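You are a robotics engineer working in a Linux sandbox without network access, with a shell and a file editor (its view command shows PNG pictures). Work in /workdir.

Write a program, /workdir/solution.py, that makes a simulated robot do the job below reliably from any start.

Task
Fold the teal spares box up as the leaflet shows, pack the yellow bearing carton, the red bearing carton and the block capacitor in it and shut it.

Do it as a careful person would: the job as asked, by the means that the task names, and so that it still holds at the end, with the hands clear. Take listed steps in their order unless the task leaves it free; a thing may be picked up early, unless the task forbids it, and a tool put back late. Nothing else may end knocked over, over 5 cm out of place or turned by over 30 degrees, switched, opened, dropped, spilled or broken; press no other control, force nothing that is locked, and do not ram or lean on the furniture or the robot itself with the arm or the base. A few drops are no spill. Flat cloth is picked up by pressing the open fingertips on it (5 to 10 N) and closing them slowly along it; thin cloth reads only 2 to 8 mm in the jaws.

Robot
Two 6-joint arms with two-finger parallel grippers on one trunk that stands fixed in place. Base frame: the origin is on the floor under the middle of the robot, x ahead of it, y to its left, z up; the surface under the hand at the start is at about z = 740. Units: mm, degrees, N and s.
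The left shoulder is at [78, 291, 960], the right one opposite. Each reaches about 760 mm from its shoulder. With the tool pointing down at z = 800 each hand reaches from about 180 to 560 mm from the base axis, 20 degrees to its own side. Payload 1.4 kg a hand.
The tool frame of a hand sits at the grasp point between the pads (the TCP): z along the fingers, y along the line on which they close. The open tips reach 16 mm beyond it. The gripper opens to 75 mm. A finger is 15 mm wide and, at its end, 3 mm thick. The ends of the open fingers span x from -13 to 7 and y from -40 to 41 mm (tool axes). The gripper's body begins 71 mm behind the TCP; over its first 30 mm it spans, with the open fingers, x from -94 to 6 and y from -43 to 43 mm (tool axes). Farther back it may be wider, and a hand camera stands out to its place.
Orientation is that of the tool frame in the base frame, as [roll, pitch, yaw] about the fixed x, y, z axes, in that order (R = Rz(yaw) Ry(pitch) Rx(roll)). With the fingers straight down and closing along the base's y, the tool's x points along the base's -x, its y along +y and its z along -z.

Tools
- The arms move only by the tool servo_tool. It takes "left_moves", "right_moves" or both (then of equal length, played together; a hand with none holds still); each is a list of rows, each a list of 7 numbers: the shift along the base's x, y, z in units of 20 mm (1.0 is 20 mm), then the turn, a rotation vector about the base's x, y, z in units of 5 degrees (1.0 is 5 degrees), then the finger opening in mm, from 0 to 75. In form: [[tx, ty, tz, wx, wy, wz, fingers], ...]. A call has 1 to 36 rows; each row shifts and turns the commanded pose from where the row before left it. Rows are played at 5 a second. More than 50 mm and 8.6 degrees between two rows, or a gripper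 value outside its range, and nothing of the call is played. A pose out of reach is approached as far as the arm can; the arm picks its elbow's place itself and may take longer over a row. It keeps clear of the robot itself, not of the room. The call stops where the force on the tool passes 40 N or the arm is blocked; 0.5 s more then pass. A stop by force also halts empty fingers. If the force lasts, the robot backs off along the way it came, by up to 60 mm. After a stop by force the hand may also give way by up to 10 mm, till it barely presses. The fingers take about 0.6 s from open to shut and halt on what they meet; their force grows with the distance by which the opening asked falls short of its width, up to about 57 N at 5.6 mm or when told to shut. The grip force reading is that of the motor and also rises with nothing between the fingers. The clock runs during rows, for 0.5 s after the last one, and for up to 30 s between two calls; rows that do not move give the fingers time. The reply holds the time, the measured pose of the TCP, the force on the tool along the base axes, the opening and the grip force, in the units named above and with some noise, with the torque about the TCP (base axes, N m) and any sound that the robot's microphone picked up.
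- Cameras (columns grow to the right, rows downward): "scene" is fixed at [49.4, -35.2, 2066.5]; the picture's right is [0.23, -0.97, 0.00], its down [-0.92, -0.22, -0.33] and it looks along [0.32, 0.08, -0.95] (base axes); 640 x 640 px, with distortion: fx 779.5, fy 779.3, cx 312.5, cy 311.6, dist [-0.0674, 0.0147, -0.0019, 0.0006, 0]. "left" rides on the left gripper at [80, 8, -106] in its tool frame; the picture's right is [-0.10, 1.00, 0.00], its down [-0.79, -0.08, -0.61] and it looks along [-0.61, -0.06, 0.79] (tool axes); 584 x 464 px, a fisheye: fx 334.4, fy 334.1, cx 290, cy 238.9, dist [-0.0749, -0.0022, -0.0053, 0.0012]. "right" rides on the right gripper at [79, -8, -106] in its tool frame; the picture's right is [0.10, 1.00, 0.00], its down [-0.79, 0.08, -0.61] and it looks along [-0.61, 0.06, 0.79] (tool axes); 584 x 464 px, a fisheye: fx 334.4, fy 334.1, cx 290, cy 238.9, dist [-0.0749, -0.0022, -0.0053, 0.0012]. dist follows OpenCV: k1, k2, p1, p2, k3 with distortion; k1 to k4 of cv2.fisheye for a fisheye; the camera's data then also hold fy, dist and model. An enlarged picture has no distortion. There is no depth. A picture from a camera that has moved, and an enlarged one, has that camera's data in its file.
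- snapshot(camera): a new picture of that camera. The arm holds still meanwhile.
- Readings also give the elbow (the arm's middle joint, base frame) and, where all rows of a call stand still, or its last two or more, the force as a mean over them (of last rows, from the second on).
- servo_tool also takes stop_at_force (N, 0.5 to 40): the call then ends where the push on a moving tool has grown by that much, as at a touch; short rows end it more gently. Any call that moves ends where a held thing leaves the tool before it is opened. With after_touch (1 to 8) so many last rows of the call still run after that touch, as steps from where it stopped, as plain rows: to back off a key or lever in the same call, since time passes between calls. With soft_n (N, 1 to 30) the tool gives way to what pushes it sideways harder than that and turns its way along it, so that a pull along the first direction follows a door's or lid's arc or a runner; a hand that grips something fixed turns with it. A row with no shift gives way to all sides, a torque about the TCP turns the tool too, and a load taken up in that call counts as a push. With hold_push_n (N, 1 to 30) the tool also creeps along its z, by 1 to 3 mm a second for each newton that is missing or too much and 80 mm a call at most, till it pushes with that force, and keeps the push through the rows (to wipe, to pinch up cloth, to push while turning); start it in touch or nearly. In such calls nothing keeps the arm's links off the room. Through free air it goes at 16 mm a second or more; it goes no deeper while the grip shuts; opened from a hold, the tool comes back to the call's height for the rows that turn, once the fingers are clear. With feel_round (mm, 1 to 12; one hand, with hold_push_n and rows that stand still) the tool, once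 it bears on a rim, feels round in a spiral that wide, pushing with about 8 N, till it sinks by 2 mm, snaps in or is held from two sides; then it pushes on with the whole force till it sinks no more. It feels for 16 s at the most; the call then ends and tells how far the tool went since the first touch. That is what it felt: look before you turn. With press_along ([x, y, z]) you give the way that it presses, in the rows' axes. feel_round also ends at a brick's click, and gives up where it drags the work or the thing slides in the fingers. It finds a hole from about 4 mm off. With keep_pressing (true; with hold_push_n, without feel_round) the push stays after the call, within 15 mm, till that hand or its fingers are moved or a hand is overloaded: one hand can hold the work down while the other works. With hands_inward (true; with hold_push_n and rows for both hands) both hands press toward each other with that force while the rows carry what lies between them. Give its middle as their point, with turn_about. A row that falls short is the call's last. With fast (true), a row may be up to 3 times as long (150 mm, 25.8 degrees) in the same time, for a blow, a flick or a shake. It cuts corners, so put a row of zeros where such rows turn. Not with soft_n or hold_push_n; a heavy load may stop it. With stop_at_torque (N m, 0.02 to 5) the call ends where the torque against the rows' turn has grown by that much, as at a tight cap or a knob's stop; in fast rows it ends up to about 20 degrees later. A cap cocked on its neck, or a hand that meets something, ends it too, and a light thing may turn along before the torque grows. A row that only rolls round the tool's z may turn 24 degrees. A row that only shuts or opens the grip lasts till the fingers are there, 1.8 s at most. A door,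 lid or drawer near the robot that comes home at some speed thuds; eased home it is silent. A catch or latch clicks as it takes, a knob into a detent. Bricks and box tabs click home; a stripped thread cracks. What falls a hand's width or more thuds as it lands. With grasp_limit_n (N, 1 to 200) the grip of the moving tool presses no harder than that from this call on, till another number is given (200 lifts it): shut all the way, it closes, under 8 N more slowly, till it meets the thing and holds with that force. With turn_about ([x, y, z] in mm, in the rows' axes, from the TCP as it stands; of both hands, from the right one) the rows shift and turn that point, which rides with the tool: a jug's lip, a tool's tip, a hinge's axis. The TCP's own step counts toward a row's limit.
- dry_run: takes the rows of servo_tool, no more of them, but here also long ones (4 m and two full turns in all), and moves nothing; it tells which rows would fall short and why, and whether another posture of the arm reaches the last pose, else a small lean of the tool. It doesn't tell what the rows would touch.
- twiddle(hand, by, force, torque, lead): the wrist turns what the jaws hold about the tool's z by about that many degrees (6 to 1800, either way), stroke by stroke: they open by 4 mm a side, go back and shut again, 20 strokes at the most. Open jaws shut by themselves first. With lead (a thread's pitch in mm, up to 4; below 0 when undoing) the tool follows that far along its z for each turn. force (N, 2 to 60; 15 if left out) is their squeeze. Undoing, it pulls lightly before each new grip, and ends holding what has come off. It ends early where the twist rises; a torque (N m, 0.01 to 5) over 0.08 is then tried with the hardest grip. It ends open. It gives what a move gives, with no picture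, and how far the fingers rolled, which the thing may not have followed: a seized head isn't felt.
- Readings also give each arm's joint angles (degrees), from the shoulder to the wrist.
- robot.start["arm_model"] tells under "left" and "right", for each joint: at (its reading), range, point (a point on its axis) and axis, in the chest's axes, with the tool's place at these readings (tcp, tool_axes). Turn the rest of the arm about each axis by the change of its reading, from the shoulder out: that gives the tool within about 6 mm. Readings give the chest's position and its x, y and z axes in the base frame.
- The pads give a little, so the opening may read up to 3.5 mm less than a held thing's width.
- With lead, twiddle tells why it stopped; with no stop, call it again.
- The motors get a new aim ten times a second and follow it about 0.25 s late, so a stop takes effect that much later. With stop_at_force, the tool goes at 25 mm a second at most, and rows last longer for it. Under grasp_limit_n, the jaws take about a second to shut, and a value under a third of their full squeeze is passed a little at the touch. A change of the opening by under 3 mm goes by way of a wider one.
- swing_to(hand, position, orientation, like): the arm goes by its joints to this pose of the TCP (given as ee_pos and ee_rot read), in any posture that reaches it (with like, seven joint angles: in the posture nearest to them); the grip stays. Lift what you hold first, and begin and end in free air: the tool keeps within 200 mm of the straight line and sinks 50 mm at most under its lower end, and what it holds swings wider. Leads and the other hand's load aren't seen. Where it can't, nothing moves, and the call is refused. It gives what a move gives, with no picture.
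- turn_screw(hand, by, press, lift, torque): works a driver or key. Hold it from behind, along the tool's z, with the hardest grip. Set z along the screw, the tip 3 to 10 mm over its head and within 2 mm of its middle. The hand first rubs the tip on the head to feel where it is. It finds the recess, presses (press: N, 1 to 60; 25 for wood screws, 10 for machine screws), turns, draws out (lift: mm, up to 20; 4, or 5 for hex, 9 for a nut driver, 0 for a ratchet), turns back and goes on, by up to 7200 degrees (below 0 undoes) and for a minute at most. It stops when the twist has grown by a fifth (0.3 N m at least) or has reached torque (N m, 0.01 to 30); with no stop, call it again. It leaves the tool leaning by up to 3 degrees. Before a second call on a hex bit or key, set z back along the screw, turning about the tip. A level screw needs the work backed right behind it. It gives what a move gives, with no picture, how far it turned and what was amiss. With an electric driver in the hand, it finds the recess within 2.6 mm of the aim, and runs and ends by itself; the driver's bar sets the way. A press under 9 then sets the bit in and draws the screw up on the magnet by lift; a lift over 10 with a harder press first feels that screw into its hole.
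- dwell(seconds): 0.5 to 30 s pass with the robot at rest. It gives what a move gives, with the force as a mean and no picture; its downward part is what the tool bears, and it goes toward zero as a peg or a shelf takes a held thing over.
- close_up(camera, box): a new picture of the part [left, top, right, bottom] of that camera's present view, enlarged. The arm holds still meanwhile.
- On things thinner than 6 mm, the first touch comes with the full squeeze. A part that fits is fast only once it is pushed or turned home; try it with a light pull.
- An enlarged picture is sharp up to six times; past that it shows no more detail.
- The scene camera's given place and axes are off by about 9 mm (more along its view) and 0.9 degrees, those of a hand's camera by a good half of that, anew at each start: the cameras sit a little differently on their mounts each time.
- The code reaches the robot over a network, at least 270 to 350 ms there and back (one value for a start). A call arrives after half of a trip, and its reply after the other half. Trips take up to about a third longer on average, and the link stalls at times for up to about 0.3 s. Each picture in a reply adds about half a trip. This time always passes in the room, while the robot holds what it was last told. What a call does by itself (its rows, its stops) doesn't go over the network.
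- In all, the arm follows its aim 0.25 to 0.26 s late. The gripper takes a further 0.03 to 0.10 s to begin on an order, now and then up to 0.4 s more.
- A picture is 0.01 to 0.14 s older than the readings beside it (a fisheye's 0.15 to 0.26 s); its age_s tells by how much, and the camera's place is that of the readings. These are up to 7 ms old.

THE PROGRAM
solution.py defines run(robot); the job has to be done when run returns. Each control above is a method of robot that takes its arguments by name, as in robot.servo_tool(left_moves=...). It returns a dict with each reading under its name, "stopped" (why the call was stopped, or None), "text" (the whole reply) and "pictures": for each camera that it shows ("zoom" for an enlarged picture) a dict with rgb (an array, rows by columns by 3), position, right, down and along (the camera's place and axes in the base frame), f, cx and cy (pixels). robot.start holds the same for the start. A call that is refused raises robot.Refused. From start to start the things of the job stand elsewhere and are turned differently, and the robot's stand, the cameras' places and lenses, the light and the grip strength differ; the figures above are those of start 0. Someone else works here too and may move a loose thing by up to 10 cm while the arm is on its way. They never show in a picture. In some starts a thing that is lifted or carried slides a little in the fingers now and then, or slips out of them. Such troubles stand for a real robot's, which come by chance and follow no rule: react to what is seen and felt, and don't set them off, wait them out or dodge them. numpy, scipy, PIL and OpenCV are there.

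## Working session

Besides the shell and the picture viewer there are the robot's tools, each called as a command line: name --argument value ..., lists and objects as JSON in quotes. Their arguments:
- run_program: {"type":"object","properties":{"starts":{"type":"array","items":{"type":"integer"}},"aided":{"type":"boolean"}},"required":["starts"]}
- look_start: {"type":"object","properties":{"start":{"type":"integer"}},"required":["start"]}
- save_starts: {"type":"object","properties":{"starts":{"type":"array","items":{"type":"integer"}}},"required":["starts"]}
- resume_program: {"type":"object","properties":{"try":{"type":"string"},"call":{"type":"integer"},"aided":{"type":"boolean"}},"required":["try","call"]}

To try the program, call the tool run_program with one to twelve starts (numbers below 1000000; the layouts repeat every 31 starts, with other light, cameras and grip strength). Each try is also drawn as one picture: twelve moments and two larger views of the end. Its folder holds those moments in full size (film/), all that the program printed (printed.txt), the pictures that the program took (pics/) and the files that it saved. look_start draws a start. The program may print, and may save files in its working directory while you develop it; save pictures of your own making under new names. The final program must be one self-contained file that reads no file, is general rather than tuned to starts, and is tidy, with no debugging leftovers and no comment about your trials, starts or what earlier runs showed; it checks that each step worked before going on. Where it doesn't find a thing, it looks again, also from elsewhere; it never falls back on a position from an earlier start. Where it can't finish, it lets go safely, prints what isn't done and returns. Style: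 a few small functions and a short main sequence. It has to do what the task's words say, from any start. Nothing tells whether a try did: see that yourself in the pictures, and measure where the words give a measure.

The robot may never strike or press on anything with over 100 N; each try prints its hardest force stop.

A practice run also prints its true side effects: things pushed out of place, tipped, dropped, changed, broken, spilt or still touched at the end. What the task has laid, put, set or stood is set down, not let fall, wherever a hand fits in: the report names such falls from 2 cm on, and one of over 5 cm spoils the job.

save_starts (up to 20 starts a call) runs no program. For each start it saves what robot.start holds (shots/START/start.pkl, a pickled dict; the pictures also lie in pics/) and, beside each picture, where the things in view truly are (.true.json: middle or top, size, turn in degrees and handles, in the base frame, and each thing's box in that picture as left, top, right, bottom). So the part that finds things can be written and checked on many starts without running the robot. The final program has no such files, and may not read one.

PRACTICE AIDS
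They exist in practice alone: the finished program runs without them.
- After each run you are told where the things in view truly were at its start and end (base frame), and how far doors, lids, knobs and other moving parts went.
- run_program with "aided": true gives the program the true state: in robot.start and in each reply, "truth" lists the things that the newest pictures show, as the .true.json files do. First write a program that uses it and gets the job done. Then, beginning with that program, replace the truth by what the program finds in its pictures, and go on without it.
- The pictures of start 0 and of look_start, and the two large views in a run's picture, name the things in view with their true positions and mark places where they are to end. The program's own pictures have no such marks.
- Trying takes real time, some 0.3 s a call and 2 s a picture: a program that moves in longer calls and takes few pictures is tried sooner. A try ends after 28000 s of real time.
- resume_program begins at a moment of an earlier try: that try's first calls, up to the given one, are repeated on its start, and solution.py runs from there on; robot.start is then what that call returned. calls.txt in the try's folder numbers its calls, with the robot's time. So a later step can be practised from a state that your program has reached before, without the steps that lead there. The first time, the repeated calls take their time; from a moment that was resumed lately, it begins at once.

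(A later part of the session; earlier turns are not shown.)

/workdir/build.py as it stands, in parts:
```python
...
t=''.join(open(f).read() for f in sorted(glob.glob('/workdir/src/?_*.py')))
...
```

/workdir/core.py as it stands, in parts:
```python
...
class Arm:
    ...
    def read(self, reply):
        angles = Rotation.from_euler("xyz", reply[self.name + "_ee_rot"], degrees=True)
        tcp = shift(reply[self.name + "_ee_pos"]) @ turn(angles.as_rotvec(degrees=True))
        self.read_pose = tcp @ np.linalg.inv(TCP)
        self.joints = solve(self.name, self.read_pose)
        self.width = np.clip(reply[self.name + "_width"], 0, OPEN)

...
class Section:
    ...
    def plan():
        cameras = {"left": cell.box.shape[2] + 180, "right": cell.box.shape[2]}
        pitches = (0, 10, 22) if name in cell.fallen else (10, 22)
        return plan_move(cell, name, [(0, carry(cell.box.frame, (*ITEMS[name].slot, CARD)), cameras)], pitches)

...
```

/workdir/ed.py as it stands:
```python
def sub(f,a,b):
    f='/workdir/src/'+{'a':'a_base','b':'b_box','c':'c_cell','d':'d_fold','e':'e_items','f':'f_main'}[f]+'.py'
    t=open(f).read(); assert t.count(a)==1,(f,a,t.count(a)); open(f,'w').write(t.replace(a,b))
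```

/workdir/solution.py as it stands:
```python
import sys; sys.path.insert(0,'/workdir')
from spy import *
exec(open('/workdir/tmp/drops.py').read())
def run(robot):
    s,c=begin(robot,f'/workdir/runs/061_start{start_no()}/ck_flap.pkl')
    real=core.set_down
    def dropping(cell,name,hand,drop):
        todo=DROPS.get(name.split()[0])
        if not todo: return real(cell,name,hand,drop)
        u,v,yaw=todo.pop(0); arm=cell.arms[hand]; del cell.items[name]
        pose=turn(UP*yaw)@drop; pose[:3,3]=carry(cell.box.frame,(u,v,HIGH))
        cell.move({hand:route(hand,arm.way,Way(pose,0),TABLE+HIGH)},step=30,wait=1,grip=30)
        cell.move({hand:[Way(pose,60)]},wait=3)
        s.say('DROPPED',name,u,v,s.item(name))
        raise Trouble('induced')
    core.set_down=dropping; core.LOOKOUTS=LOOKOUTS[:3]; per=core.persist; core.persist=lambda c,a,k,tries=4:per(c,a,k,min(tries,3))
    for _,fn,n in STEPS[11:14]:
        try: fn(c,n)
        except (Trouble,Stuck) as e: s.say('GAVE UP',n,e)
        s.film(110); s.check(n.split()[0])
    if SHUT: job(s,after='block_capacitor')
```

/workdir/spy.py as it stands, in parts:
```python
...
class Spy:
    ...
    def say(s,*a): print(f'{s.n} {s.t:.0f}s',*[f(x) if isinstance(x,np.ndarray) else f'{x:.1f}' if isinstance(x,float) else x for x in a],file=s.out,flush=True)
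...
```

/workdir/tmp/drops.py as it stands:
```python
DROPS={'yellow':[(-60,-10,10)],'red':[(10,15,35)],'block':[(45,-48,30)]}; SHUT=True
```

View /workdir/runs/064_start213/film.png

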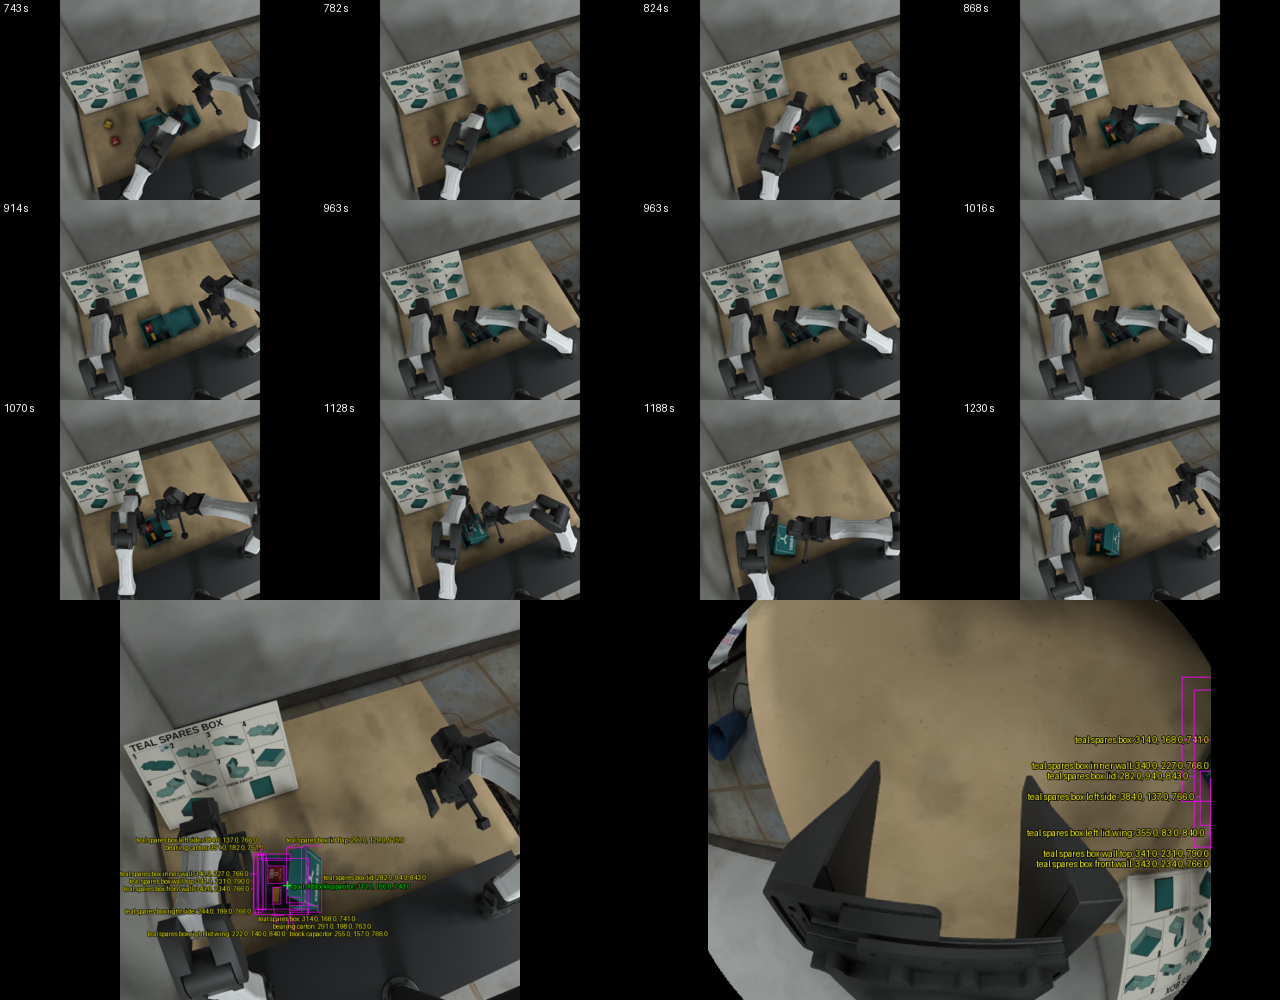

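```bash
cd /workdir; awk '$1>=566 && $1<=584' runs/064_start213/out.txt | sed -E 's/(wt|iw|fw|ls|rs|lfe|rfe|lbe|rbe)=[-0-9]+ //g' | cut -c1-230
```

```text
566 1115s   . l[-23 1 92] e[17 2 10] w62 F[3 -0 -3] r[73 2 6] e[-4 2 4] w0 F[-2 0 -18] box(353,91,0,-87,t0) bw=87 lf=103 lid=60 llw=94 rlw=87   
566 1115s    steer [-4.8 0.0 -1.7] [-12.1 -0.4 -8.3] 60.1 99.3
567 1115s look l 123 2.0 [32] [352.2 104.5 -84.2] off [3.0 -0.2 0.6 2.0 0.4 -0.1] bw=88 lid=59 flap=86 lw=94 rw=91
568 1117s   . l[-22 -1 91] e[18 -1 12] w62 F[3 0 -3] r[73 1 6] e[-4 2 4] w0 F[-2 -0 -18] box(353,91,0,-87,t0) bw=88 lf=103 lid=59 llw=94 rlw=87   
568 1117s    steer [-1.8 0.0 -2.0] [-15.9 -0.4 -9.6] 60.9 100.3
569 1118s   . l[-23 -2 90] e[19 -1 12] w62 F[3 0 -3] r[73 1 6] e[-4 2 4] w0 F[-2 -0 -18] box(353,91,0,-87,t0) bw=88 lf=103 lid=60 llw=94 rlw=87   
569 1118s    steer [-1.5 0.0 -1.3] [-17.4 -0.4 -11.2] 61.3 100.2
570 1119s   . l[-24 -2 90] e[19 -1 13] w62 F[3 0 -3] r[73 1 6] e[-4 2 4] w0 F[-2 -0 -18] box(353,91,0,-87,t0) bw=88 lf=103 lid=60 llw=94 rlw=87   
570 1119s    steer [-0.7 -0.0 -1.1] [-18.5 -0.4 -12.2] 61.7 99.2
571 1120s   . l[-22 -2 90] e[18 -2 15] w62 F[4 0 -3] r[73 1 6] e[-3 2 4] w0 F[-2 -0 -18] box(353,91,0,-87,t0) bw=88 lf=103 lid=60 llw=94 rlw=87   
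571 1120s    steer [0.3 -0.0 -2.4] [-18.5 -0.4 -12.2] 61.0 102.1
572 1121s   . l[-22 -3 89] e[18 -2 16] w62 F[4 0 -3] r[73 1 6] e[-3 2 4] w0 F[-2 -0 -18] box(353,91,0,-87,t0) bw=88 lf=103 lid=60 llw=94 rlw=87   
572 1121s    steer [0.1 0.0 -2.1] [-18.3 -0.4 -14.2] 61.2 102.6
573 1122s   . l[-21 -2 88] e[19 -2 17] w62 F[4 0 -3] r[73 1 6] e[-3 2 4] w0 F[-2 -0 -18] box(353,91,0,-87,t0) bw=87 lf=105 lid=60 llw=94 rlw=87   
573 1122s    steer [-0.3 0.0 -1.2] [-18.3 -0.4 -15.8] 61.5 103.6
574 1123s   . l[-21 -2 88] e[19 -2 18] w62 F[4 0 -3] r[73 1 6] e[-3 2 4] w0 F[-2 -0 -18] box(353,91,0,-87,t0) bw=87 lf=105 lid=61 llw=94 rlw=87   
574 1123s    steer [-0.4 0.0 -1.0] [-18.5 -0.4 -16.8] 61.6 103.8
575 1124s   . l[-15 -0 77] e[29 0 22] w62 F[4 0 -4] r[73 1 6] e[-4 2 4] w0 F[-2 -0 -18] box(353,91,0,-87,t0) bw=87 lf=113 lid=61 llw=94 rlw=87   
575 1124s    steer [-10.7 -0.0 -5.1] [-18.5 -0.4 -16.8] 63.2 117.1
576 1128s   . l[-19 -1 94] e[24 -1 -8] w62 F[-0 0 -1] r[67 6 11] e[-10 7 9] w0 F[0 -0 -18] box(353,97,0,-86,t0) bw=88 lf=112 lid=57 llw=94 rlw=87  stopped in row 12 (left hand): the held thing left the tool; the commanded pose is 
576 1128s TROUBLE a move was stopped: stopped in row 12 (left hand): the held thing left the tool; the commanded pose is now the measured one (123, 2.0, [32])
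577 1128s film
578 1134s   . l[-22 -2 95] e[-3 -1 1] w74 r[78 -3 210] e[7 -6 -5] w12 box(352,106,0,-86,t0) lf=102 lid=55 llw=94 rlw=87 bw=83   
581 1141s   . l[-158 -0 56] e[3 -0 23] w74 r[390 -63 145] e[0 -2 -0] w75 box(325,181,0,-113,t0) lf=14 lid=89 rlw=88 llw=94 bw=89   
583 1150s look l 149 4.1 [386 386 72 87 86 35] [322.8 188.9 -110.5] off [3.0 -0.2 -0.1 2.2 0.9 -0.3] bw=97 lid=80 flap=29 lw=94 rw=90
583 1150s AGAIN
584 1162s   . l[-72 -1 143] e[1 -1 -0] w62 box(325,181,0,-113,t0) lf=35 lid=60 llw=94 rlw=88   
```

```bash
cd /workdir; grep -l "held thing left" runs/0[456]*/out.txt | while read f; do echo $f; grep "TROUBLE.*held thing left\|=====" $f | grep -B1 "held thing" | cut -c1-120; done 2>/dev/null | head -60; ls runs/064_start213/pics | tail -70 | tr '\n' ' '
```

```text
runs/042_start141/out.txt
343 818s ===== yellow
349 835s TROUBLE a move was stopped: stopped in row 13 (left hand): the held thing left the tool; the commanded pose is 
runs/049_start147/out.txt
415 1022s TROUBLE a move was stopped: stopped in row 11 (left hand): the held thing left the tool; the commanded pose is
runs/051_start152/out.txt
12 17s ===== box
18 35s TROUBLE a move was stopped: stopped in row 7 (left hand): the held thing left the tool; the commanded pose is now
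runs/057_start172/out.txt
327 718s ===== yellow
335 736s TROUBLE a move was stopped: stopped in row 8 (left hand): the held thing left the tool; the commanded pose is n
runs/057_start175/out.txt
184 421s ===== right_front_ear
229 500s TROUBLE a move was stopped: stopped in row 3 (left hand): the held thing left the tool; the commanded pose is n
runs/060_start175/out.txt
246 537s TROUBLE a move was stopped: stopped in row 2 (left hand): the held thing left the tool; the commanded pose is n
runs/061_start220/out.txt
383 849s ===== red
389 865s TROUBLE a move was stopped: stopped in row 8 (right hand): the held thing left the tool; the commanded pose is 
runs/064_start213/out.txt
531 1027s ===== block
576 1128s TROUBLE a move was stopped: stopped in row 12 (left hand): the held thing left the tool; the commanded pose is
546_left.json 546_left.png 547_right.json 547_right.png 549_left.json 549_left.png 551_right.json 551_right.png 553_left.json 553_left.png 555_right.json 555_right.png 557_left.json 557_left.png 560_right.json 560_right.png 562_right.json 562_right.png 564_right.json 564_right.png 566_right.json 566_right.png 567_left.json 567_left.png 568_right.json 568_right.png 570_left.json 570_left.png 572_right.json 572_right.png 574_left.json 574_left.png 576_right.json 576_right.png 578_left.json 578_left.png 581_zoom.json 581_zoom.png 585_left.json 585_left.png 587_left.json 587_left.png 588_zoom.json 588_zoom.png 590_left.json 590_left.png 593_right.json 593_right.png 613_left.json 613_left.png 617_right.json 617_right.png 625_left.json 625_left.png 636_zoom.json 636_zoom.png 642_left.json 642_left.png 644_left.json 644_left.png 648_right.json 648_right.png 650_zoom.json 650_zoom.png 659_zoom.json 659_zoom.png 665_zoom.json 665_zoom.png 670_zoom.json 670_zoom.png 
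```

```bash
cd /workdir; ./build.py final; cat build.py; wc -l solution.py; python3 -m pyflakes solution.py 2>&1 | head; grep -n "dbg\|open(\|pickle\|truth\|say(" solution.py | head; awk 'length>135{c++} END{print c" lines >135"}' solution.py; python3 - <<'E'
import ast,re
src=open('/workdir/solution.py').read(); t=ast.parse(src)
names=[n.name for n in ast.walk(t) if isinstance(n,(ast.FunctionDef,ast.ClassDef))]
names+=[x.id for n in t.body if isinstance(n,ast.Assign) for x in ast.walk(n.targets[0]) if isinstance(x,ast.Name)]
print('unused:',[n for n in names if len(re.findall(r'\b'+n+r'\b',src))<2])
print('longest:',sorted(((n.end_lineno-n.lineno+1,n.name) for n in ast.walk(t) if isinstance(n,ast.FunctionDef)),reverse=True)[:8])
E
grep -n "#" solution.py | grep -v "^[0-9]*:# ---" | cut -c1-170; ls tmp/*.py | tr '\n' ' '
```

```text
#!/usr/bin/env python3
"""build.py dev -> core.py (with #dbg lines); build.py final -> solution.py without them"""
import glob,sys,re
t=''.join(open(f).read() for f in sorted(glob.glob('/workdir/src/?_*.py')))
if sys.argv[1:]==['final']:
    open('/workdir/solution.py','w').write(''.join(l for l in t.splitlines(True) if '#dbg' not in l))
open('/workdir/core.py','w').write(t)
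1887 solution.py
python3.13: No module named pyflakes
160:    """One soft arm: what it reads, what it was told and how both differ from the truth."""
4 lines >135
unused: ['run']
longest: [(36, 'fit'), (35, 'lower_lid'), (26, 'turn_ear'), (24, 'find_item'), (24, 'find_finger_end'), (23, 'play'), (22, 'shut'), (22, 'push_over')]
90:STIFFNESS = np.radians([80e3, 80e3, 80e3, 12e3, 12e3, 12e3])  # N mm per degree
91:FRICTION = np.array([0.12, 0.35, 0.28, 0.34, 0.24, 0.18])  # how far a moving joint trails its command
92:FLEX = 0.065  # the share of a joint's give that its reading misses
94:# Balls (link, x, y, z, radius) that cover the forearm, the wrist, the hand and its camera.
100:# A way point of a hand: its pose, its opening, and the force and torque (N mm) that it exerts.
296:# A panel hangs on its parent by a crease through the point hinge and lies toward the heading out.
643:LEAFLET = (570, -30)  # the hands keep out of the table's far left part beyond this corner, where the leaflet stands
644:WALL = 465  # the room's wall may stand this far to the left
1269:AJAR = 64  # the lid's angle at which the flap's end is still clear above the front wall
1270:SPAN = 62  # how far the jaws are open while they straddle the lid's end
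1454:# A thing's size, its slot on the box's floor and a test of its colour, given as shares of the table's.
1455:# Its place is x, y, its heading and the face that it lies on: 0 for flat, 1 or 2 for on edge.
1463:# Where the left hand looks round from: x, y, the height, the camera's heading and the pitch. The right one mirrors it.
1469:CHEST = 190  # nearer than this, the robot's chest overhangs a thing
1471:LOW, HIGH = 32, 68  # how high things are carried over the table, and over the box's walls
1735:# Where the box has to lie for the arms to reach their work: x, y and the heading of the lid.
1737:# How far a panel is bent, for how many seconds and with what force, the angle that it should keep, the least that will do,
1738:# and how much farther it is bent if it falls short. The flap has to stay springy, as its friction keeps the lid shut.
1741:# For each panel: the station, the hand, its camera's side and its pitches for nipping and for pushing, and the other
1742:# hand's hold, which is a spot and a posture.
1749:# For each ear: the hand, its camera's side and the other hand's hold.
tmp/blk.py tmp/cal1.py tmp/cal2.py tmp/col.py tmp/col2.py tmp/d1.py tmp/drops.py tmp/dry.py tmp/e1.py tmp/e2.py tmp/e3.py tmp/e4.py tmp/evl.py tmp/exp_ratchet.py tmp/fake.py tmp/far.py tmp/far2.py tmp/forces.py tmp/fp.py tmp/fr.py tmp/fw.py tmp/gain.py tmp/gain2.py tmp/geo.py tmp/it1.py tmp/it2.py tmp/it3.py tmp/lay.py tmp/leaf.py tmp/leafmove.py tmp/lid1.py tmp/look1.py tmp/look2.py tmp/look3.py tmp/mnt.py tmp/nips.py tmp/o3.py tmp/o4.py tmp/opt1.py tmp/opt2.py tmp/opt3.py tmp/opt4.py tmp/opt5.py tmp/or2.py tmp/ortho.py tmp/ortho_all.py tmp/ov.py tmp/plan.py tmp/plan2.py tmp/plot1.py tmp/pr.py tmp/q1.py tmp/q2.py tmp/q3.py tmp/q4.py tmp/q5.py tmp/q6.py tmp/q7.py tmp/q8.py tmp/q9.py tmp/reach.py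 tmp/s1.py tmp/s1sum.py tmp/s2.py tmp/show.py tmp/sim1.py tmp/sim2.py tmp/sim3.py tmp/sim4.py tmp/sim5.py tmp/sim6.py tmp/slab.py tmp/slides.py tmp/solid.py tmp/stiff.py tmp/t1.py tmp/t10.py tmp/t11.py tmp/t2.py tmp/t9.py tmp/tab.py tmp/tips.py tmp/tp.py tmp/under.py tmp/v.py tmp/v2.py tmp/wall.py tmp/wb.py 
```

```bash
cd /workdir; python3 - <<'E'
import symtable,builtins,importlib.util
src=open('solution.py').read()
spec=importlib.util.spec_from_file_location('s','solution.py'); m=importlib.util.module_from_spec(spec); spec.loader.exec_module(m)
def walk(t):
    for s in t.get_symbols():
        if s.is_global() and s.is_referenced() and not hasattr(m,s.get_name()) and not hasattr(builtins,s.get_name()): print('undefined',t.get_name(),s.get_name())
        if t.get_type()=='function' and s.is_local() and s.is_assigned() and not s.is_referenced() and not s.is_parameter() and s.get_name()!='_':
            used=any(s.get_name() in [x.get_name() for x in c.get_symbols()] for c in t.get_children())
            if not used: print('unused local',t.get_name(),s.get_name())
    for c in t.get_children(): walk(c)
walk(symtable.symtable(src,'s','exec'))
E
head -40 tmp/sim6.py
```

```text
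undefined top corners
undefined top x
undefined top y
undefined top name
unused local rim_points number
unused local rim_points along
unused local drawing faces
unused local colour_gains pixels
unused local side_by_side step
unused local play first
unused local move hold
unused local swept_by points
unused local genexpr arm
unused local carrying held
unused local lower_lid closing
unused local set_down walls
unused local move_item merit
"""offline: whole job against the true leaflet"""
from sim1 import *
LF=pickle.load(open('/workdir/tmp/leaf.pkl','rb')); LF[1]=(751,179,-91); LF[18]=(800,200,-90); LF[2]=(672,197,-94)
def wedge(i,off,P):
    x,y,a=LF[i]; q=carry(np.linalg.inv(on_table((x+off[0],y+off[1],a+90))),P)
    n=np.array([-265,193])/np.hypot(265,193); face=(q[:,0]+96.5)*n[0]+q[:,2]*n[1]
    d=np.stack([np.maximum(face,-96.5-q[:,0]),np.abs(q[:,1])-210],1)
    return np.linalg.norm(np.maximum(d,0),axis=1)+np.minimum(d.max(1),0)
EDGE=[576,480,484,440,560,512,576,572,520,488,532,564,516,540,496,492,564,484,544,584,588,600,592,488,588,528,444,484,564,508,500]
seed=int(sys.argv[2]); 
for i in eval(sys.argv[1]):
    rng=np.random.default_rng(seed*100+i); c=make(i); t=time.time(); off=np.r_[rng.uniform(-10,22),rng.uniform(-15,15),0]*(seed>0)
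    c.box.expect_place(c.box.place+off); c.items={k:v+off for k,v in c.items.items()}
    worst=[999,'']; wall=[0,'']; blank=[999]; play=c.play; step=['']
    def play2(routes,grip=200):
        for h,ways in routes.items():
            prev=c.arms[h].way
            for w in ways:
                for u in line(prev,w,15):
                    j=solve(h,u.pose,17); g=wedge(i,off,balls(h,j))-BALLS[:,4]
                    ys=np.r_[balls(h,j)[:,1]+BALLS[:,4],chain(h,j)[2,1,3]+45]
                    if ys.max()>wall[0]: wall[:]=ys.max(),f'{step[0]} {f(u.pose[:3,3],0)} {ys.argmax()}'
                    half=u.width/2 if c.carrier!=h else 24
                    g2=wedge(i,off,carry(u.pose,[(0,half,0),(0,-half,0),(-15,half+8,-60),(-15,-half-8,-60),(0,0,0)]))-[5,5,18,18,30*(c.carrier==h)]
                    m=min(g.min(),g2.min())
                    if m<worst[0]: worst[:]=m,f"{step[0]} {h} {f(u.pose[:3,3],0)} {np.r_[g,g2].argmin()}"
                prev=w
        play(routes,grip)
    c.play=play2; sp=core.slide_path
    def sl(cell,goal,real=slide):
        p=sp(cell.box.place,goal+[0,0,np.clip(0.2*wrap(goal[2]-cell.box.place[2]),-8,8)]); n,_=plan_stroke(cell,p); blank[0]=min(blank[0],wedge(i,off,swept_by(p[:n])).min()); real(cell,goal)
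    core.slide=sl
    for h in HANDS: c.send(h,overlooking(h,carry(c.box.frame,(0,0,55))))
    c.robot.log=[]
    for _,fn,n in STEPS[1:]:
        step[0]=short(n)
        if n=='front wall': c.clicks=2
        if n=='flap': core.FLAPS['flap']=(*FLAPS['flap'][:-1],FLAP._replace(rest=61))
        try: fn(c,n)
        except (Trouble,Stuck) as e: c.robot.say('FAIL',n,e); break
```

```bash
cd /workdir; python3 - <<'E'
from ed import sub
sub('e','''    merit, hand, pitch, drop = plan
    cell.robot.say("move", name, hand, pitch, merit, drop[:3, 3])  #dbg''','''    _, hand, pitch, drop = plan
    cell.robot.say("move", name, hand, pitch, plan[0], drop[:3, 3])  #dbg''')
E
./build.py final; python3 -c "import solution"; awk 'length>135' solution.py | cut -c1-60; rm -rf tmp/src_065; cp -r src tmp/src_065
```

```text
    work.move([pinching(level, (-3, -20), 0, 4)] * 5 + [pinc
    clamp.move([clamp.finger(0, (-3.4, 24), 0, 28)] * 3 + [c
    cell.move({hand: [raised(way, np.interp(gap(walls, way.p
            options.append((merits.max() + best_grip(cell, n
```

run_program --starts '[999,1000,1001,1002,1003,1004,1005,1006,1007,1008,1009,1010]'

```text
start 999: the program ran to its end; ended at 985 s after 436 calls; force stops 0; side effects: none; picture: runs/065_start999/film.png
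truly, at the start (base frame, mm): teal spares box middle [367.0, 101.0, 741.0], turned -76.0 degrees; bearing carton middle [366.0, 276.0, 748.0], turned 158.0 degrees; teal spares box inside top [368.0, 101.0, 743.0], turned -76.0 degrees; bearing carton middle [508.0, 351.0, 748.0], turned 60.0 degrees; block capacitor middle [449.0, -144.0, 750.0], turned 140.0 degrees; teal spares box right front ear middle [296.0, -20.0, 741.0], turned to -0.0 degrees (shut 90.0, open 0.0); teal spares box left back ear middle [435.0, 221.0, 741.0], turned to 0.0 degrees (shut 90.0, open 0.0); teal spares box left side middle [343.0, 199.0, 741.0], turned to -0.0 degrees (shut 90.0, open 0.0); teal spares box wall top middle [247.0, 72.0, 741.0], turned to -0.0 degrees (shut 90.0, open 0.0); teal spares box inner wall middle [221.0, 65.0, 741.0], turned to -0.0 degrees (shut 90.0, open 0.0); teal spares box front wall middle [274.0, 78.0, 741.0], turned to -0.0 degrees (shut 90.0, open 0.0); teal spares box right side middle [391.0, 3.0, 741.0], turned to -0.0 degrees (shut 90.0, open 0.0); teal spares box left lid wing middle [529.0, 234.0, 741.0], turned to 0.0 degrees (shut 90.0, open 0.0); teal spares box left front ear middle [248.0, 175.0, 741.0], turned to -0.0 degrees (shut 90.0, open 0.0); teal spares box right back ear middle [483.0, 26.0, 741.0], turned to 0.0 degrees (shut 90.0, open 0.0); teal spares box back wall middle [460.0, 124.0, 741.0], turned to -0.0 degrees (shut 90.0, open 0.0)
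truly, at the end (base frame, mm): teal spares box middle [347.0, 87.0, 741.0], turned -172.0 degrees; bearing carton middle [311.0, 105.0, 751.0], turned 9.0 degrees; teal spares box inside top [347.0, 85.0, 743.0], turned -172.0 degrees; bearing carton middle [371.0, 108.0, 751.0], turned 6.0 degrees; teal spares box wall top middle [337.0, 155.0, 790.0], turned to 88.9 degrees (shut 90.0, open 0.0); teal spares box front wall middle [337.0, 158.0, 766.0], turned to 89.4 degrees (shut 90.0, open 0.0); teal spares box inner wall middle [338.0, 151.0, 766.0], turned to 90.2 degrees (shut 90.0, open 0.0); teal spares box lid flap middle [339.0, 147.0, 768.0], turned to 86.2 degrees (shut 90.0, open 0.0); teal spares box lid middle [348.0, 80.0, 788.0], turned to 93.4 degrees (shut 90.0, open 0.0); teal spares box left lid wing middle [418.0, 93.0, 770.0], turned to 92.5 degrees (shut 90.0, open 0.0); teal spares box left side middle [423.0, 98.0, 766.0], turned to 89.4 degrees (shut 90.0, open 0.0); teal spares box right lid wing middle [277.0, 73.0, 770.0], turned to 93.1 degrees (shut 90.0, open 0.0); teal spares box right side middle [271.0, 76.0, 766.0], turned to 89.4 degrees (shut 90.0, open 0.0); teal spares box left back ear middle [406.0, 26.0, 766.0], turned to 89.4 degrees (shut 90.0, open 0.0); teal spares box back wall middle [357.0, 15.0, 766.0], turned to 87.4 degrees (shut 90.0, open 0.0); teal spares box right back ear middle [307.0, 12.0, 766.0], turned to 89.4 degrees (shut 90.0, open 0.0)
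truly, parts that move: teal spares box right front ear turns from 90 (shut) to 0 (open) degrees: -0 at the start, -18.3 to 154.9 on the way, 89.6 at the end; teal spares box left back ear turns from 90 (shut) to 0 (open) degrees: 0 at the start, -27.9 to 155.4 on the way, 89.4 at the end; teal spares box left side turns from 90 (shut) to 0 (open) degrees: -0 at the start, -0 to 146.4 on the way, 89.4 at the end; teal spares box wall top turns from 90 (shut) to 0 (open) degrees: -0 at the start, -0.3 to 97.6 on the way, 88.9 at the end; teal spares box inner wall turns from 90 (shut) to 0 (open) degrees: -0 at the start, -0 to 111.3 on the way, 90.2 at the end; teal spares box front wall turns from 90 (shut) to 0 (open) degrees: -0 at the start, -0.9 to 90.7 on the way, 89.4 at the end; teal spares box right side turns from 90 (shut) to 0 (open) degrees: -0 at the start, -0.1 to 142.6 on the way, 89.4 at the end; teal spares box left lid wing turns from 90 (shut) to 0 (open) degrees: 0 at the start, 0 to 172 on the way, 92.5 at the end

start 1000: the program ran to its end; ended at 1015 s after 442 calls; force stops 0; side effects: none; picture: runs/065_start1000/film.png
truly, at the start (base frame, mm): teal spares box middle [490.0, -126.0, 741.0], turned 10.0 degrees; bearing carton middle [505.0, 255.0, 748.0], turned 77.0 degrees; teal spares box inside top [490.0, -124.0, 743.0], turned 10.0 degrees; bearing carton middle [604.0, 102.0, 748.0], turned 28.0 degrees; block capacitor middle [397.0, -317.0, 750.0], turned -80.0 degrees; teal spares box left lid wing middle [370.0, 46.0, 741.0], turned to 0.0 degrees (shut 90.0, open 0.0); teal spares box left side middle [391.0, -143.0, 741.0], turned to -0.0 degrees (shut 90.0, open 0.0); teal spares box left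 front ear middle [407.0, -239.0, 741.0], turned to -0.0 degrees (shut 90.0, open 0.0); teal spares box left back ear middle [375.0, -49.0, 741.0], turned to 0.0 degrees (shut 90.0, open 0.0); teal spares box lid flap middle [445.0, 142.0, 741.0], turned to 0.0 degrees (shut 90.0, open 0.0); teal spares box lid middle [459.0, 58.0, 741.0], turned to 0.0 degrees (shut 90.0, open 0.0); teal spares box back wall middle [474.0, -32.0, 741.0], turned to -0.0 degrees (shut 90.0, open 0.0); teal spares box front wall middle [506.0, -220.0, 741.0], turned to -0.0 degrees (shut 90.0, open 0.0); teal spares box wall top middle [511.0, -247.0, 741.0], turned to -0.0 degrees (shut 90.0, open 0.0); teal spares box inner wall middle [515.0, -274.0, 741.0], turned to 0.0 degrees (shut 90.0, open 0.0); teal spares box right lid wing middle [548.0, 76.0, 741.0], turned to 0.0 degrees (shut 90.0, open 0.0)
truly, at the end (base frame, mm): teal spares box middle [341.0, 103.0, 741.0], turned -172.0 degrees; bearing carton middle [368.0, 123.0, 751.0], turned 8.0 degrees; teal spares box wall top middle [331.0, 171.0, 790.0], turned to 89.9 degrees (shut 90.0, open 0.0); teal spares box front wall middle [330.0, 174.0, 766.0], turned to 89.4 degrees (shut 90.0, open 0.0); teal spares box inner wall middle [331.0, 167.0, 766.0], turned to 89.3 degrees (shut 90.0, open 0.0); teal spares box right front ear middle [284.0, 164.0, 766.0], turned to 89.6 degrees (shut 90.0, open 0.0); teal spares box lid middle [342.0, 96.0, 788.0], turned to 93.7 degrees (shut 90.0, open 0.0); teal spares box left side middle [417.0, 114.0, 766.0], turned to 89.4 degrees (shut 90.0, open 0.0); teal spares box right lid wing middle [270.0, 88.0, 770.0], turned to 90.7 degrees (shut 90.0, open 0.0); teal spares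 box right side middle [265.0, 92.0, 766.0], turned to 89.4 degrees (shut 90.0, open 0.0); teal spares box back wall middle [351.0, 31.0, 766.0], turned to 87.4 degrees (shut 90.0, open 0.0); teal spares box right back ear middle [301.0, 28.0, 766.0], turned to 89.4 degrees (shut 90.0, open 0.0); box leaflet middle [753.0, 239.0, 873.0], turned -90.0 degrees
truly, parts that move: teal spares box left lid wing turns from 90 (shut) to 0 (open) degrees: 0 at the start, 0 to 172 on the way, 92.5 at the end; teal spares box left side turns from 90 (shut) to 0 (open) degrees: -0 at the start, -0.1 to 144.9 on the way, 89.4 at the end; teal spares box left front ear turns from 90 (shut) to 0 (open) degrees: -0 at the start, -24.4 to 154.7 on the way, 89.6 at the end; teal spares box left back ear turns from 90 (shut) to 0 (open) degrees: 0 at the start, -24.3 to 155.4 on the way, 89.4 at the end; teal spares box lid flap turns from 90 (shut) to 0 (open) degrees: 0 at the start, 0 to 115.3 on the way, 85.9 at the end; teal spares box lid turns from 90 (shut) to 0 (open) degrees: 0 at the start, -0.2 to 93.7 on the way, 93.7 at the end; teal spares box back wall turns from 90 (shut) to 0 (open) degrees: -0 at the start, -2.9 to 90.5 on the way, 87.4 at the end; teal spares box front wall turns from 90 (shut) to 0 (open) degrees: -0 at the start, -1.3 to 90.7 on the way, 89.4 at the end

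start 1001: the program ran to its end; ended at 1071 s after 476 calls; force stops 0; side effects: none; picture: runs/065_start1001/film.png
truly, at the start (base frame, mm): teal spares box middle [306.0, -44.0, 741.0], turned -174.0 degrees; bearing carton middle [220.0, 192.0, 748.0], turned -89.0 degrees; teal spares box inside top [306.0, -45.0, 743.0], turned -174.0 degrees; bearing carton middle [538.0, 162.0, 748.0], turned 14.0 degrees; block capacitor middle [430.0, -473.0, 750.0], turned 19.0 degrees; teal spares box inner wall middle [290.0, 106.0, 741.0], turned to 0.0 degrees (shut 90.0, open 0.0); teal spares box wall top middle [293.0, 79.0, 741.0], turned to -0.0 degrees (shut 90.0, open 0.0); teal spares box front wall middle [296.0, 52.0, 741.0], turned to -0.0 degrees (shut 90.0, open 0.0); teal spares box left front ear middle [396.0, 64.0, 741.0], turned to -0.0 degrees (shut 90.0, open 0.0); teal spares box lid middle [325.0, -229.0, 741.0], turned to 0.0 degrees (shut 90.0, open 0.0); teal spares box right front ear middle [196.0, 43.0, 741.0], turned to -0.0 degrees (shut 90.0, open 0.0); teal spares box back wall middle [316.0, -139.0, 741.0], turned to -0.0 degrees (shut 90.0, open 0.0); teal spares box left lid wing middle [415.0, -223.0, 741.0], turned to 0.0 degrees (shut 90.0, open 0.0); teal spares box right lid wing middle [236.0, -241.0, 741.0], turned to 0.0 degrees (shut 90.0, open 0.0); teal spares box lid flap middle [334.0, -314.0, 741.0], turned to 0.0 degrees (shut 90.0, open 0.0); teal spares box left back ear middle [416.0, -128.0, 741.0], turned to 0.0 degrees (shut 90.0, open 0.0)
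truly, at the end (base frame, mm): teal spares box middle [350.0, 86.0, 741.0], turned -174.0 degrees; bearing carton middle [375.0, 107.0, 751.0], turned -84.0 degrees; teal spares box wall top middle [343.0, 155.0, 790.0], turned to 88.6 degrees (shut 90.0, open 0.0); teal spares box front wall middle [342.0, 158.0, 766.0], turned to 89.4 degrees (shut 90.0, open 0.0); teal spares box inner wall middle [343.0, 151.0, 766.0], turned to 90.6 degrees (shut 90.0, open 0.0); teal spares box lid flap middle [344.0, 146.0, 769.0], turned to 86.8 degrees (shut 90.0, open 0.0); teal spares box left front ear middle [390.0, 159.0, 766.0], turned to 89.6 degrees (shut 90.0, open 0.0); teal spares box lid middle [351.0, 79.0, 789.0], turned to 92.8 degrees (shut 90.0, open 0.0); teal spares box right lid wing middle [280.0, 75.0, 771.0], turned to 93.4 degrees (shut 90.0, open 0.0); teal spares box right side middle [274.0, 78.0, 766.0], turned to 89.5 degrees (shut 90.0, open 0.0); teal spares box left side middle [426.0, 94.0, 766.0], turned to 89.2 degrees (shut 90.0, open 0.0); teal spares box back wall middle [358.0, 14.0, 766.0], turned to 87.4 degrees (shut 90.0, open 0.0); teal spares box right back ear middle [308.0, 13.0, 766.0], turned to 89.4 degrees (shut 90.0, open 0.0); teal spares box left back ear middle [407.0, 23.0, 766.0], turned to 89.4 degrees (shut 90.0, open 0.0); box leaflet middle [695.0, 235.0, 873.0], turned -89.0 degrees
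truly, parts that move: teal spares box inner wall turns from 90 (shut) to 0 (open) degrees: 0 at the start, 0 to 111.7 on the way, 90.6 at the end; teal spares box wall top turns from 90 (shut) to 0 (open) degrees: -0 at the start, -0.3 to 97.6 on the way, 88.6 at the end; teal spares box front wall turns from 90 (shut) to 0 (open) degrees: -0 at the start, -0.6 to 90.7 on the way, 89.4 at the end; teal spares box left front ear turns from 90 (shut) to 0 (open) degrees: -0 at the start, -24.5 to 154.3 on the way, 89.6 at the end; teal spares box lid turns from 90 (shut) to 0 (open) degrees: 0 at the start, -0.3 to 92.8 on the way, 92.8 at the end; teal spares box right front ear turns from 90 (shut) to 0 (open) degrees: -0 at the start, -18.8 to 155.2 on the way, 89.6 at the end; teal spares box back wall turns from 90 (shut) to 0 (open) degrees: -0 at the start, -1.8 to 90.5 on the way, 87.4 at the end; teal spares box left lid wing turns from 90 (shut) to 0 (open) degrees: 0 at the start, 0 to 172 on the way, 95.7 at the end

start 1002: the program ran to its end; ended at 938 s after 410 calls; force stops 0; side effects: none; picture: runs/065_start1002/film.png
truly, at the start (base frame, mm): teal spares box middle [460.0, 64.0, 741.0], turned -154.0 degrees; bearing carton middle [610.0, 295.0, 748.0], turned -73.0 degrees; teal spares box inside top [461.0, 62.0, 743.0], turned -154.0 degrees; bearing carton middle [472.0, 277.0, 748.0], turned -136.0 degrees; block capacitor middle [399.0, -334.0, 750.0], turned -139.0 degrees; teal spares box right side middle [370.0, 19.0, 741.0], turned to -0.0 degrees (shut 90.0, open 0.0); teal spares box inner wall middle [394.0, 199.0, 741.0], turned to 0.0 degrees (shut 90.0, open 0.0); teal spares box right back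 ear middle [412.0, -66.0, 741.0], turned to 0.0 degrees (shut 90.0, open 0.0); teal spares box wall top middle [406.0, 174.0, 741.0], turned to -0.0 degrees (shut 90.0, open 0.0); teal spares box front wall middle [418.0, 150.0, 741.0], turned to -0.0 degrees (shut 90.0, open 0.0); teal spares box right front ear middle [327.0, 107.0, 741.0], turned to -0.0 degrees (shut 90.0, open 0.0); teal spares box left front ear middle [508.0, 196.0, 741.0], turned to -0.0 degrees (shut 90.0, open 0.0); teal spares box right lid wing middle [463.0, -146.0, 741.0], turned to 0.0 degrees (shut 90.0, open 0.0); teal spares box back wall middle [503.0, -22.0, 741.0], turned to -0.0 degrees (shut 90.0, open 0.0); teal spares box left side middle [551.0, 108.0, 741.0], turned to -0.0 degrees (shut 90.0, open 0.0); teal spares box lid middle [543.0, -103.0, 741.0], turned to 0.0 degrees (shut 90.0, open 0.0)
truly, at the end (base frame, mm): teal spares box middle [361.0, 93.0, 741.0], turned -171.0 degrees; bearing carton middle [325.0, 113.0, 751.0], turned 100.0 degrees; teal spares box inside top [361.0, 91.0, 743.0], turned -171.0 degrees; bearing carton middle [387.0, 112.0, 751.0], turned -170.0 degrees; teal spares box wall top middle [350.0, 161.0, 790.0], turned to 89.7 degrees (shut 90.0, open 0.0); teal spares box front wall middle [349.0, 164.0, 766.0], turned to 89.4 degrees (shut 90.0, open 0.0); teal spares box inner wall middle [350.0, 157.0, 766.0], turned to 89.5 degrees (shut 90.0, open 0.0); teal spares box left front ear middle [396.0, 168.0, 766.0], turned to 89.6 degrees (shut 90.0, open 0.0); teal spares box lid middle [362.0, 86.0, 788.0], turned to 93.8 degrees (shut 90.0, open 0.0); teal spares box right lid wing middle [291.0, 77.0, 770.0], turned to 91.6 degrees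 (shut 90.0, open 0.0); teal spares box right side middle [285.0, 80.0, 766.0], turned to 89.4 degrees (shut 90.0, open 0.0); teal spares box left side middle [436.0, 105.0, 766.0], turned to 89.8 degrees (shut 90.0, open 0.0); teal spares box back wall middle [373.0, 21.0, 766.0], turned to 87.5 degrees (shut 90.0, open 0.0); teal spares box right back ear middle [323.0, 17.0, 766.0], turned to 89.4 degrees (shut 90.0, open 0.0); teal spares box left back ear middle [421.0, 33.0, 766.0], turned to 89.4 degrees (shut 90.0, open 0.0)
truly, parts that move: teal spares box right side turns from 90 (shut) to 0 (open) degrees: -0 at the start, -0 to 142.2 on the way, 89.4 at the end; teal spares box inner wall turns from 90 (shut) to 0 (open) degrees: 0 at the start, 0 to 110.1 on the way, 89.5 at the end; teal spares box right back ear turns from 90 (shut) to 0 (open) degrees: 0 at the start, -17 to 155.4 on the way, 89.4 at the end; teal spares box wall top turns from 90 (shut) to 0 (open) degrees: -0 at the start, -0.2 to 97.6 on the way, 89.7 at the end; teal spares box front wall turns from 90 (shut) to 0 (open) degrees: -0 at the start, -1.5 to 90.7 on the way, 89.4 at the end; teal spares box right front ear turns from 90 (shut) to 0 (open) degrees: -0 at the start, -17 to 154.8 on the way, 89.6 at the end; teal spares box left front ear turns from 90 (shut) to 0 (open) degrees: -0 at the start, -27.9 to 153.7 on the way, 89.6 at the end; teal spares box right lid wing turns from 90 (shut) to 0 (open) degrees: 0 at the start, 0 to 166.8 on the way, 91.6 at the end

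start 1003: the program ran to its end; ended at 997 s after 447 calls; force stops 0; side effects: none; picture: runs/065_start1003/film.png
truly, at the start (base frame, mm): teal spares box middle [301.0, -67.0, 741.0], turned -87.0 degrees; bearing carton middle [217.0, 287.0, 748.0], turned -35.0 degrees; teal spares box inside top [303.0, -67.0, 743.0], turned -87.0 degrees; bearing carton middle [518.0, 201.0, 748.0], turned 47.0 degrees; block capacitor middle [539.0, -318.0, 750.0], turned -1.0 degrees; teal spares box left side middle [296.0, 33.0, 741.0], turned to -0.0 degrees (shut 90.0, open 0.0); teal spares box right side middle [306.0, -168.0, 741.0], turned to -0.0 degrees (shut 90.0, open 0.0); teal spares box left back ear middle [391.0, 38.0, 741.0], turned to 0.0 degrees (shut 90.0, open 0.0); teal spares box left front ear middle [199.0, 28.0, 741.0], turned to -0.0 degrees (shut 90.0, open 0.0); teal spares box right back ear middle [401.0, -163.0, 741.0], turned to 0.0 degrees (shut 90.0, open 0.0); teal spares box right front ear middle [209.0, -172.0, 741.0], turned to -0.0 degrees (shut 90.0, open 0.0); teal spares box back wall middle [397.0, -62.0, 741.0], turned to -0.0 degrees (shut 90.0, open 0.0); teal spares box front wall middle [206.0, -72.0, 741.0], turned to -0.0 degrees (shut 90.0, open 0.0); teal spares box wall top middle [178.0, -73.0, 741.0], turned to -0.0 degrees (shut 90.0, open 0.0); teal spares box inner wall middle [151.0, -75.0, 741.0], turned to 0.0 degrees (shut 90.0, open 0.0); teal spares box left lid wing middle [486.0, 32.0, 741.0], turned to 0.0 degrees (shut 90.0, open 0.0)
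truly, at the end (base frame, mm): teal spares box middle [355.0, 74.0, 741.0], turned -177.0 degrees; teal spares box inside top [355.0, 73.0, 743.0], turned -177.0 degrees; bearing carton middle [383.0, 92.0, 751.0], turned 3.0 degrees; teal spares box wall top middle [350.0, 143.0, 790.0], turned to 88.8 degrees (shut 90.0, open 0.0); teal spares box front wall middle [350.0, 146.0, 766.0], turned to 89.4 degrees (shut 90.0, open 0.0); teal spares box lid flap middle [351.0, 134.0, 773.0], turned to 88.0 degrees (shut 90.0, open 0.0); teal spares box inner wall middle [351.0, 139.0, 766.0], turned to 90.3 degrees (shut 90.0, open 0.0); teal spares box left front ear middle [398.0, 145.0, 766.0], turned to 89.6 degrees (shut 90.0, open 0.0); teal spares box lid middle [355.0, 67.0, 791.0], turned to 91.4 degrees (shut 90.0, open 0.0); teal spares box right lid wing middle [284.0, 66.0, 773.0], turned to 92.4 degrees (shut 90.0, open 0.0); teal spares box right side middle [278.0, 70.0, 766.0], turned to 89.5 degrees (shut 90.0, open 0.0); teal spares box left lid wing middle [426.0, 75.0, 773.0], turned to 93.2 degrees (shut 90.0, open 0.0); teal spares box left side middle [431.0, 79.0, 766.0], turned to 89.5 degrees (shut 90.0, open 0.0); teal spares box right back ear middle [309.0, 3.0, 766.0], turned to 89.4 degrees (shut 90.0, open 0.0); teal spares box back wall middle [359.0, 2.0, 766.0], turned to 87.3 degrees (shut 90.0, open 0.0); teal spares box left back ear middle [408.0, 9.0, 766.0], turned to 89.4 degrees (shut 90.0, open 0.0)
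truly, parts that move: teal spares box left side turns from 90 (shut) to 0 (open) degrees: -0 at the start, -0.1 to 144.5 on the way, 89.5 at the end; teal spares box right side turns from 90 (shut) to 0 (open) degrees: -0 at the start, -0 to 142.9 on the way, 89.5 at the end; teal spares box left back ear turns from 90 (shut) to 0 (open) degrees: 0 at the start, -23.2 to 155 on the way, 89.4 at the end; teal spares box left front ear turns from 90 (shut) to 0 (open) degrees: -0 at the start, -23.3 to 154.6 on the way, 89.6 at the end; teal spares box right back ear turns from 90 (shut) to 0 (open) degrees: 0 at the start, -18.9 to 155.5 on the way, 89.4 at the end; teal spares box right front ear turns from 90 (shut) to 0 (open) degrees: -0 at the start, -18.9 to 155.7 on the way, 89.6 at the end; teal spares box back wall turns from 90 (shut) to 0 (open) degrees: -0 at the start, -1.4 to 90.5 on the way, 87.3 at the end; teal spares box front wall turns from 90 (shut) to 0 (open) degrees: -0 at the start, -4.1 to 90.7 on the way, 89.4 at the end

start 1004: the program ran to its end; ended at 960 s after 433 calls; force stops 0; side effects: none; picture: runs/065_start1004/film.png
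truly, at the start (base frame, mm): teal spares box middle [463.0, 41.0, 741.0], turned -120.0 degrees; bearing carton middle [507.0, 311.0, 748.0], turned 147.0 degrees; teal spares box inside top [465.0, 40.0, 743.0], turned -120.0 degrees; bearing carton middle [501.0, 194.0, 748.0], turned -38.0 degrees; block capacitor middle [284.0, -86.0, 750.0], turned -68.0 degrees; teal spares box left front ear middle [430.0, 177.0, 741.0], turned to -0.0 degrees (shut 90.0, open 0.0); teal spares box inner wall middle [334.0, 117.0, 741.0], turned to 0.0 degrees (shut 90.0, open 0.0); teal spares box wall top middle [357.0, 103.0, 741.0], turned to -0.0 degrees (shut 90.0, open 0.0); teal spares box right front ear middle [329.0, 3.0, 741.0], turned to -0.0 degrees (shut 90.0, open 0.0); teal spares box front wall middle [381.0, 89.0, 741.0], turned to -0.0 degrees (shut 90.0, open 0.0); teal spares box right side middle [413.0, -46.0, 741.0], turned to -0.0 degrees (shut 90.0, open 0.0); teal spares box left side middle [514.0, 128.0, 741.0], turned to -0.0 degrees (shut 90.0, open 0.0); teal spares box right back ear middle [495.0, -94.0, 741.0], turned to 0.0 degrees (shut 90.0, open 0.0); teal spares box left back ear middle [596.0, 80.0, 741.0], turned to 0.0 degrees (shut 90.0, open 0.0); teal spares box back wall middle [546.0, -7.0, 741.0], turned to -0.0 degrees (shut 90.0, open 0.0); teal spares box right lid wing middle [581.0, -132.0, 741.0], turned to 0.0 degrees (shut 90.0, open 0.0)
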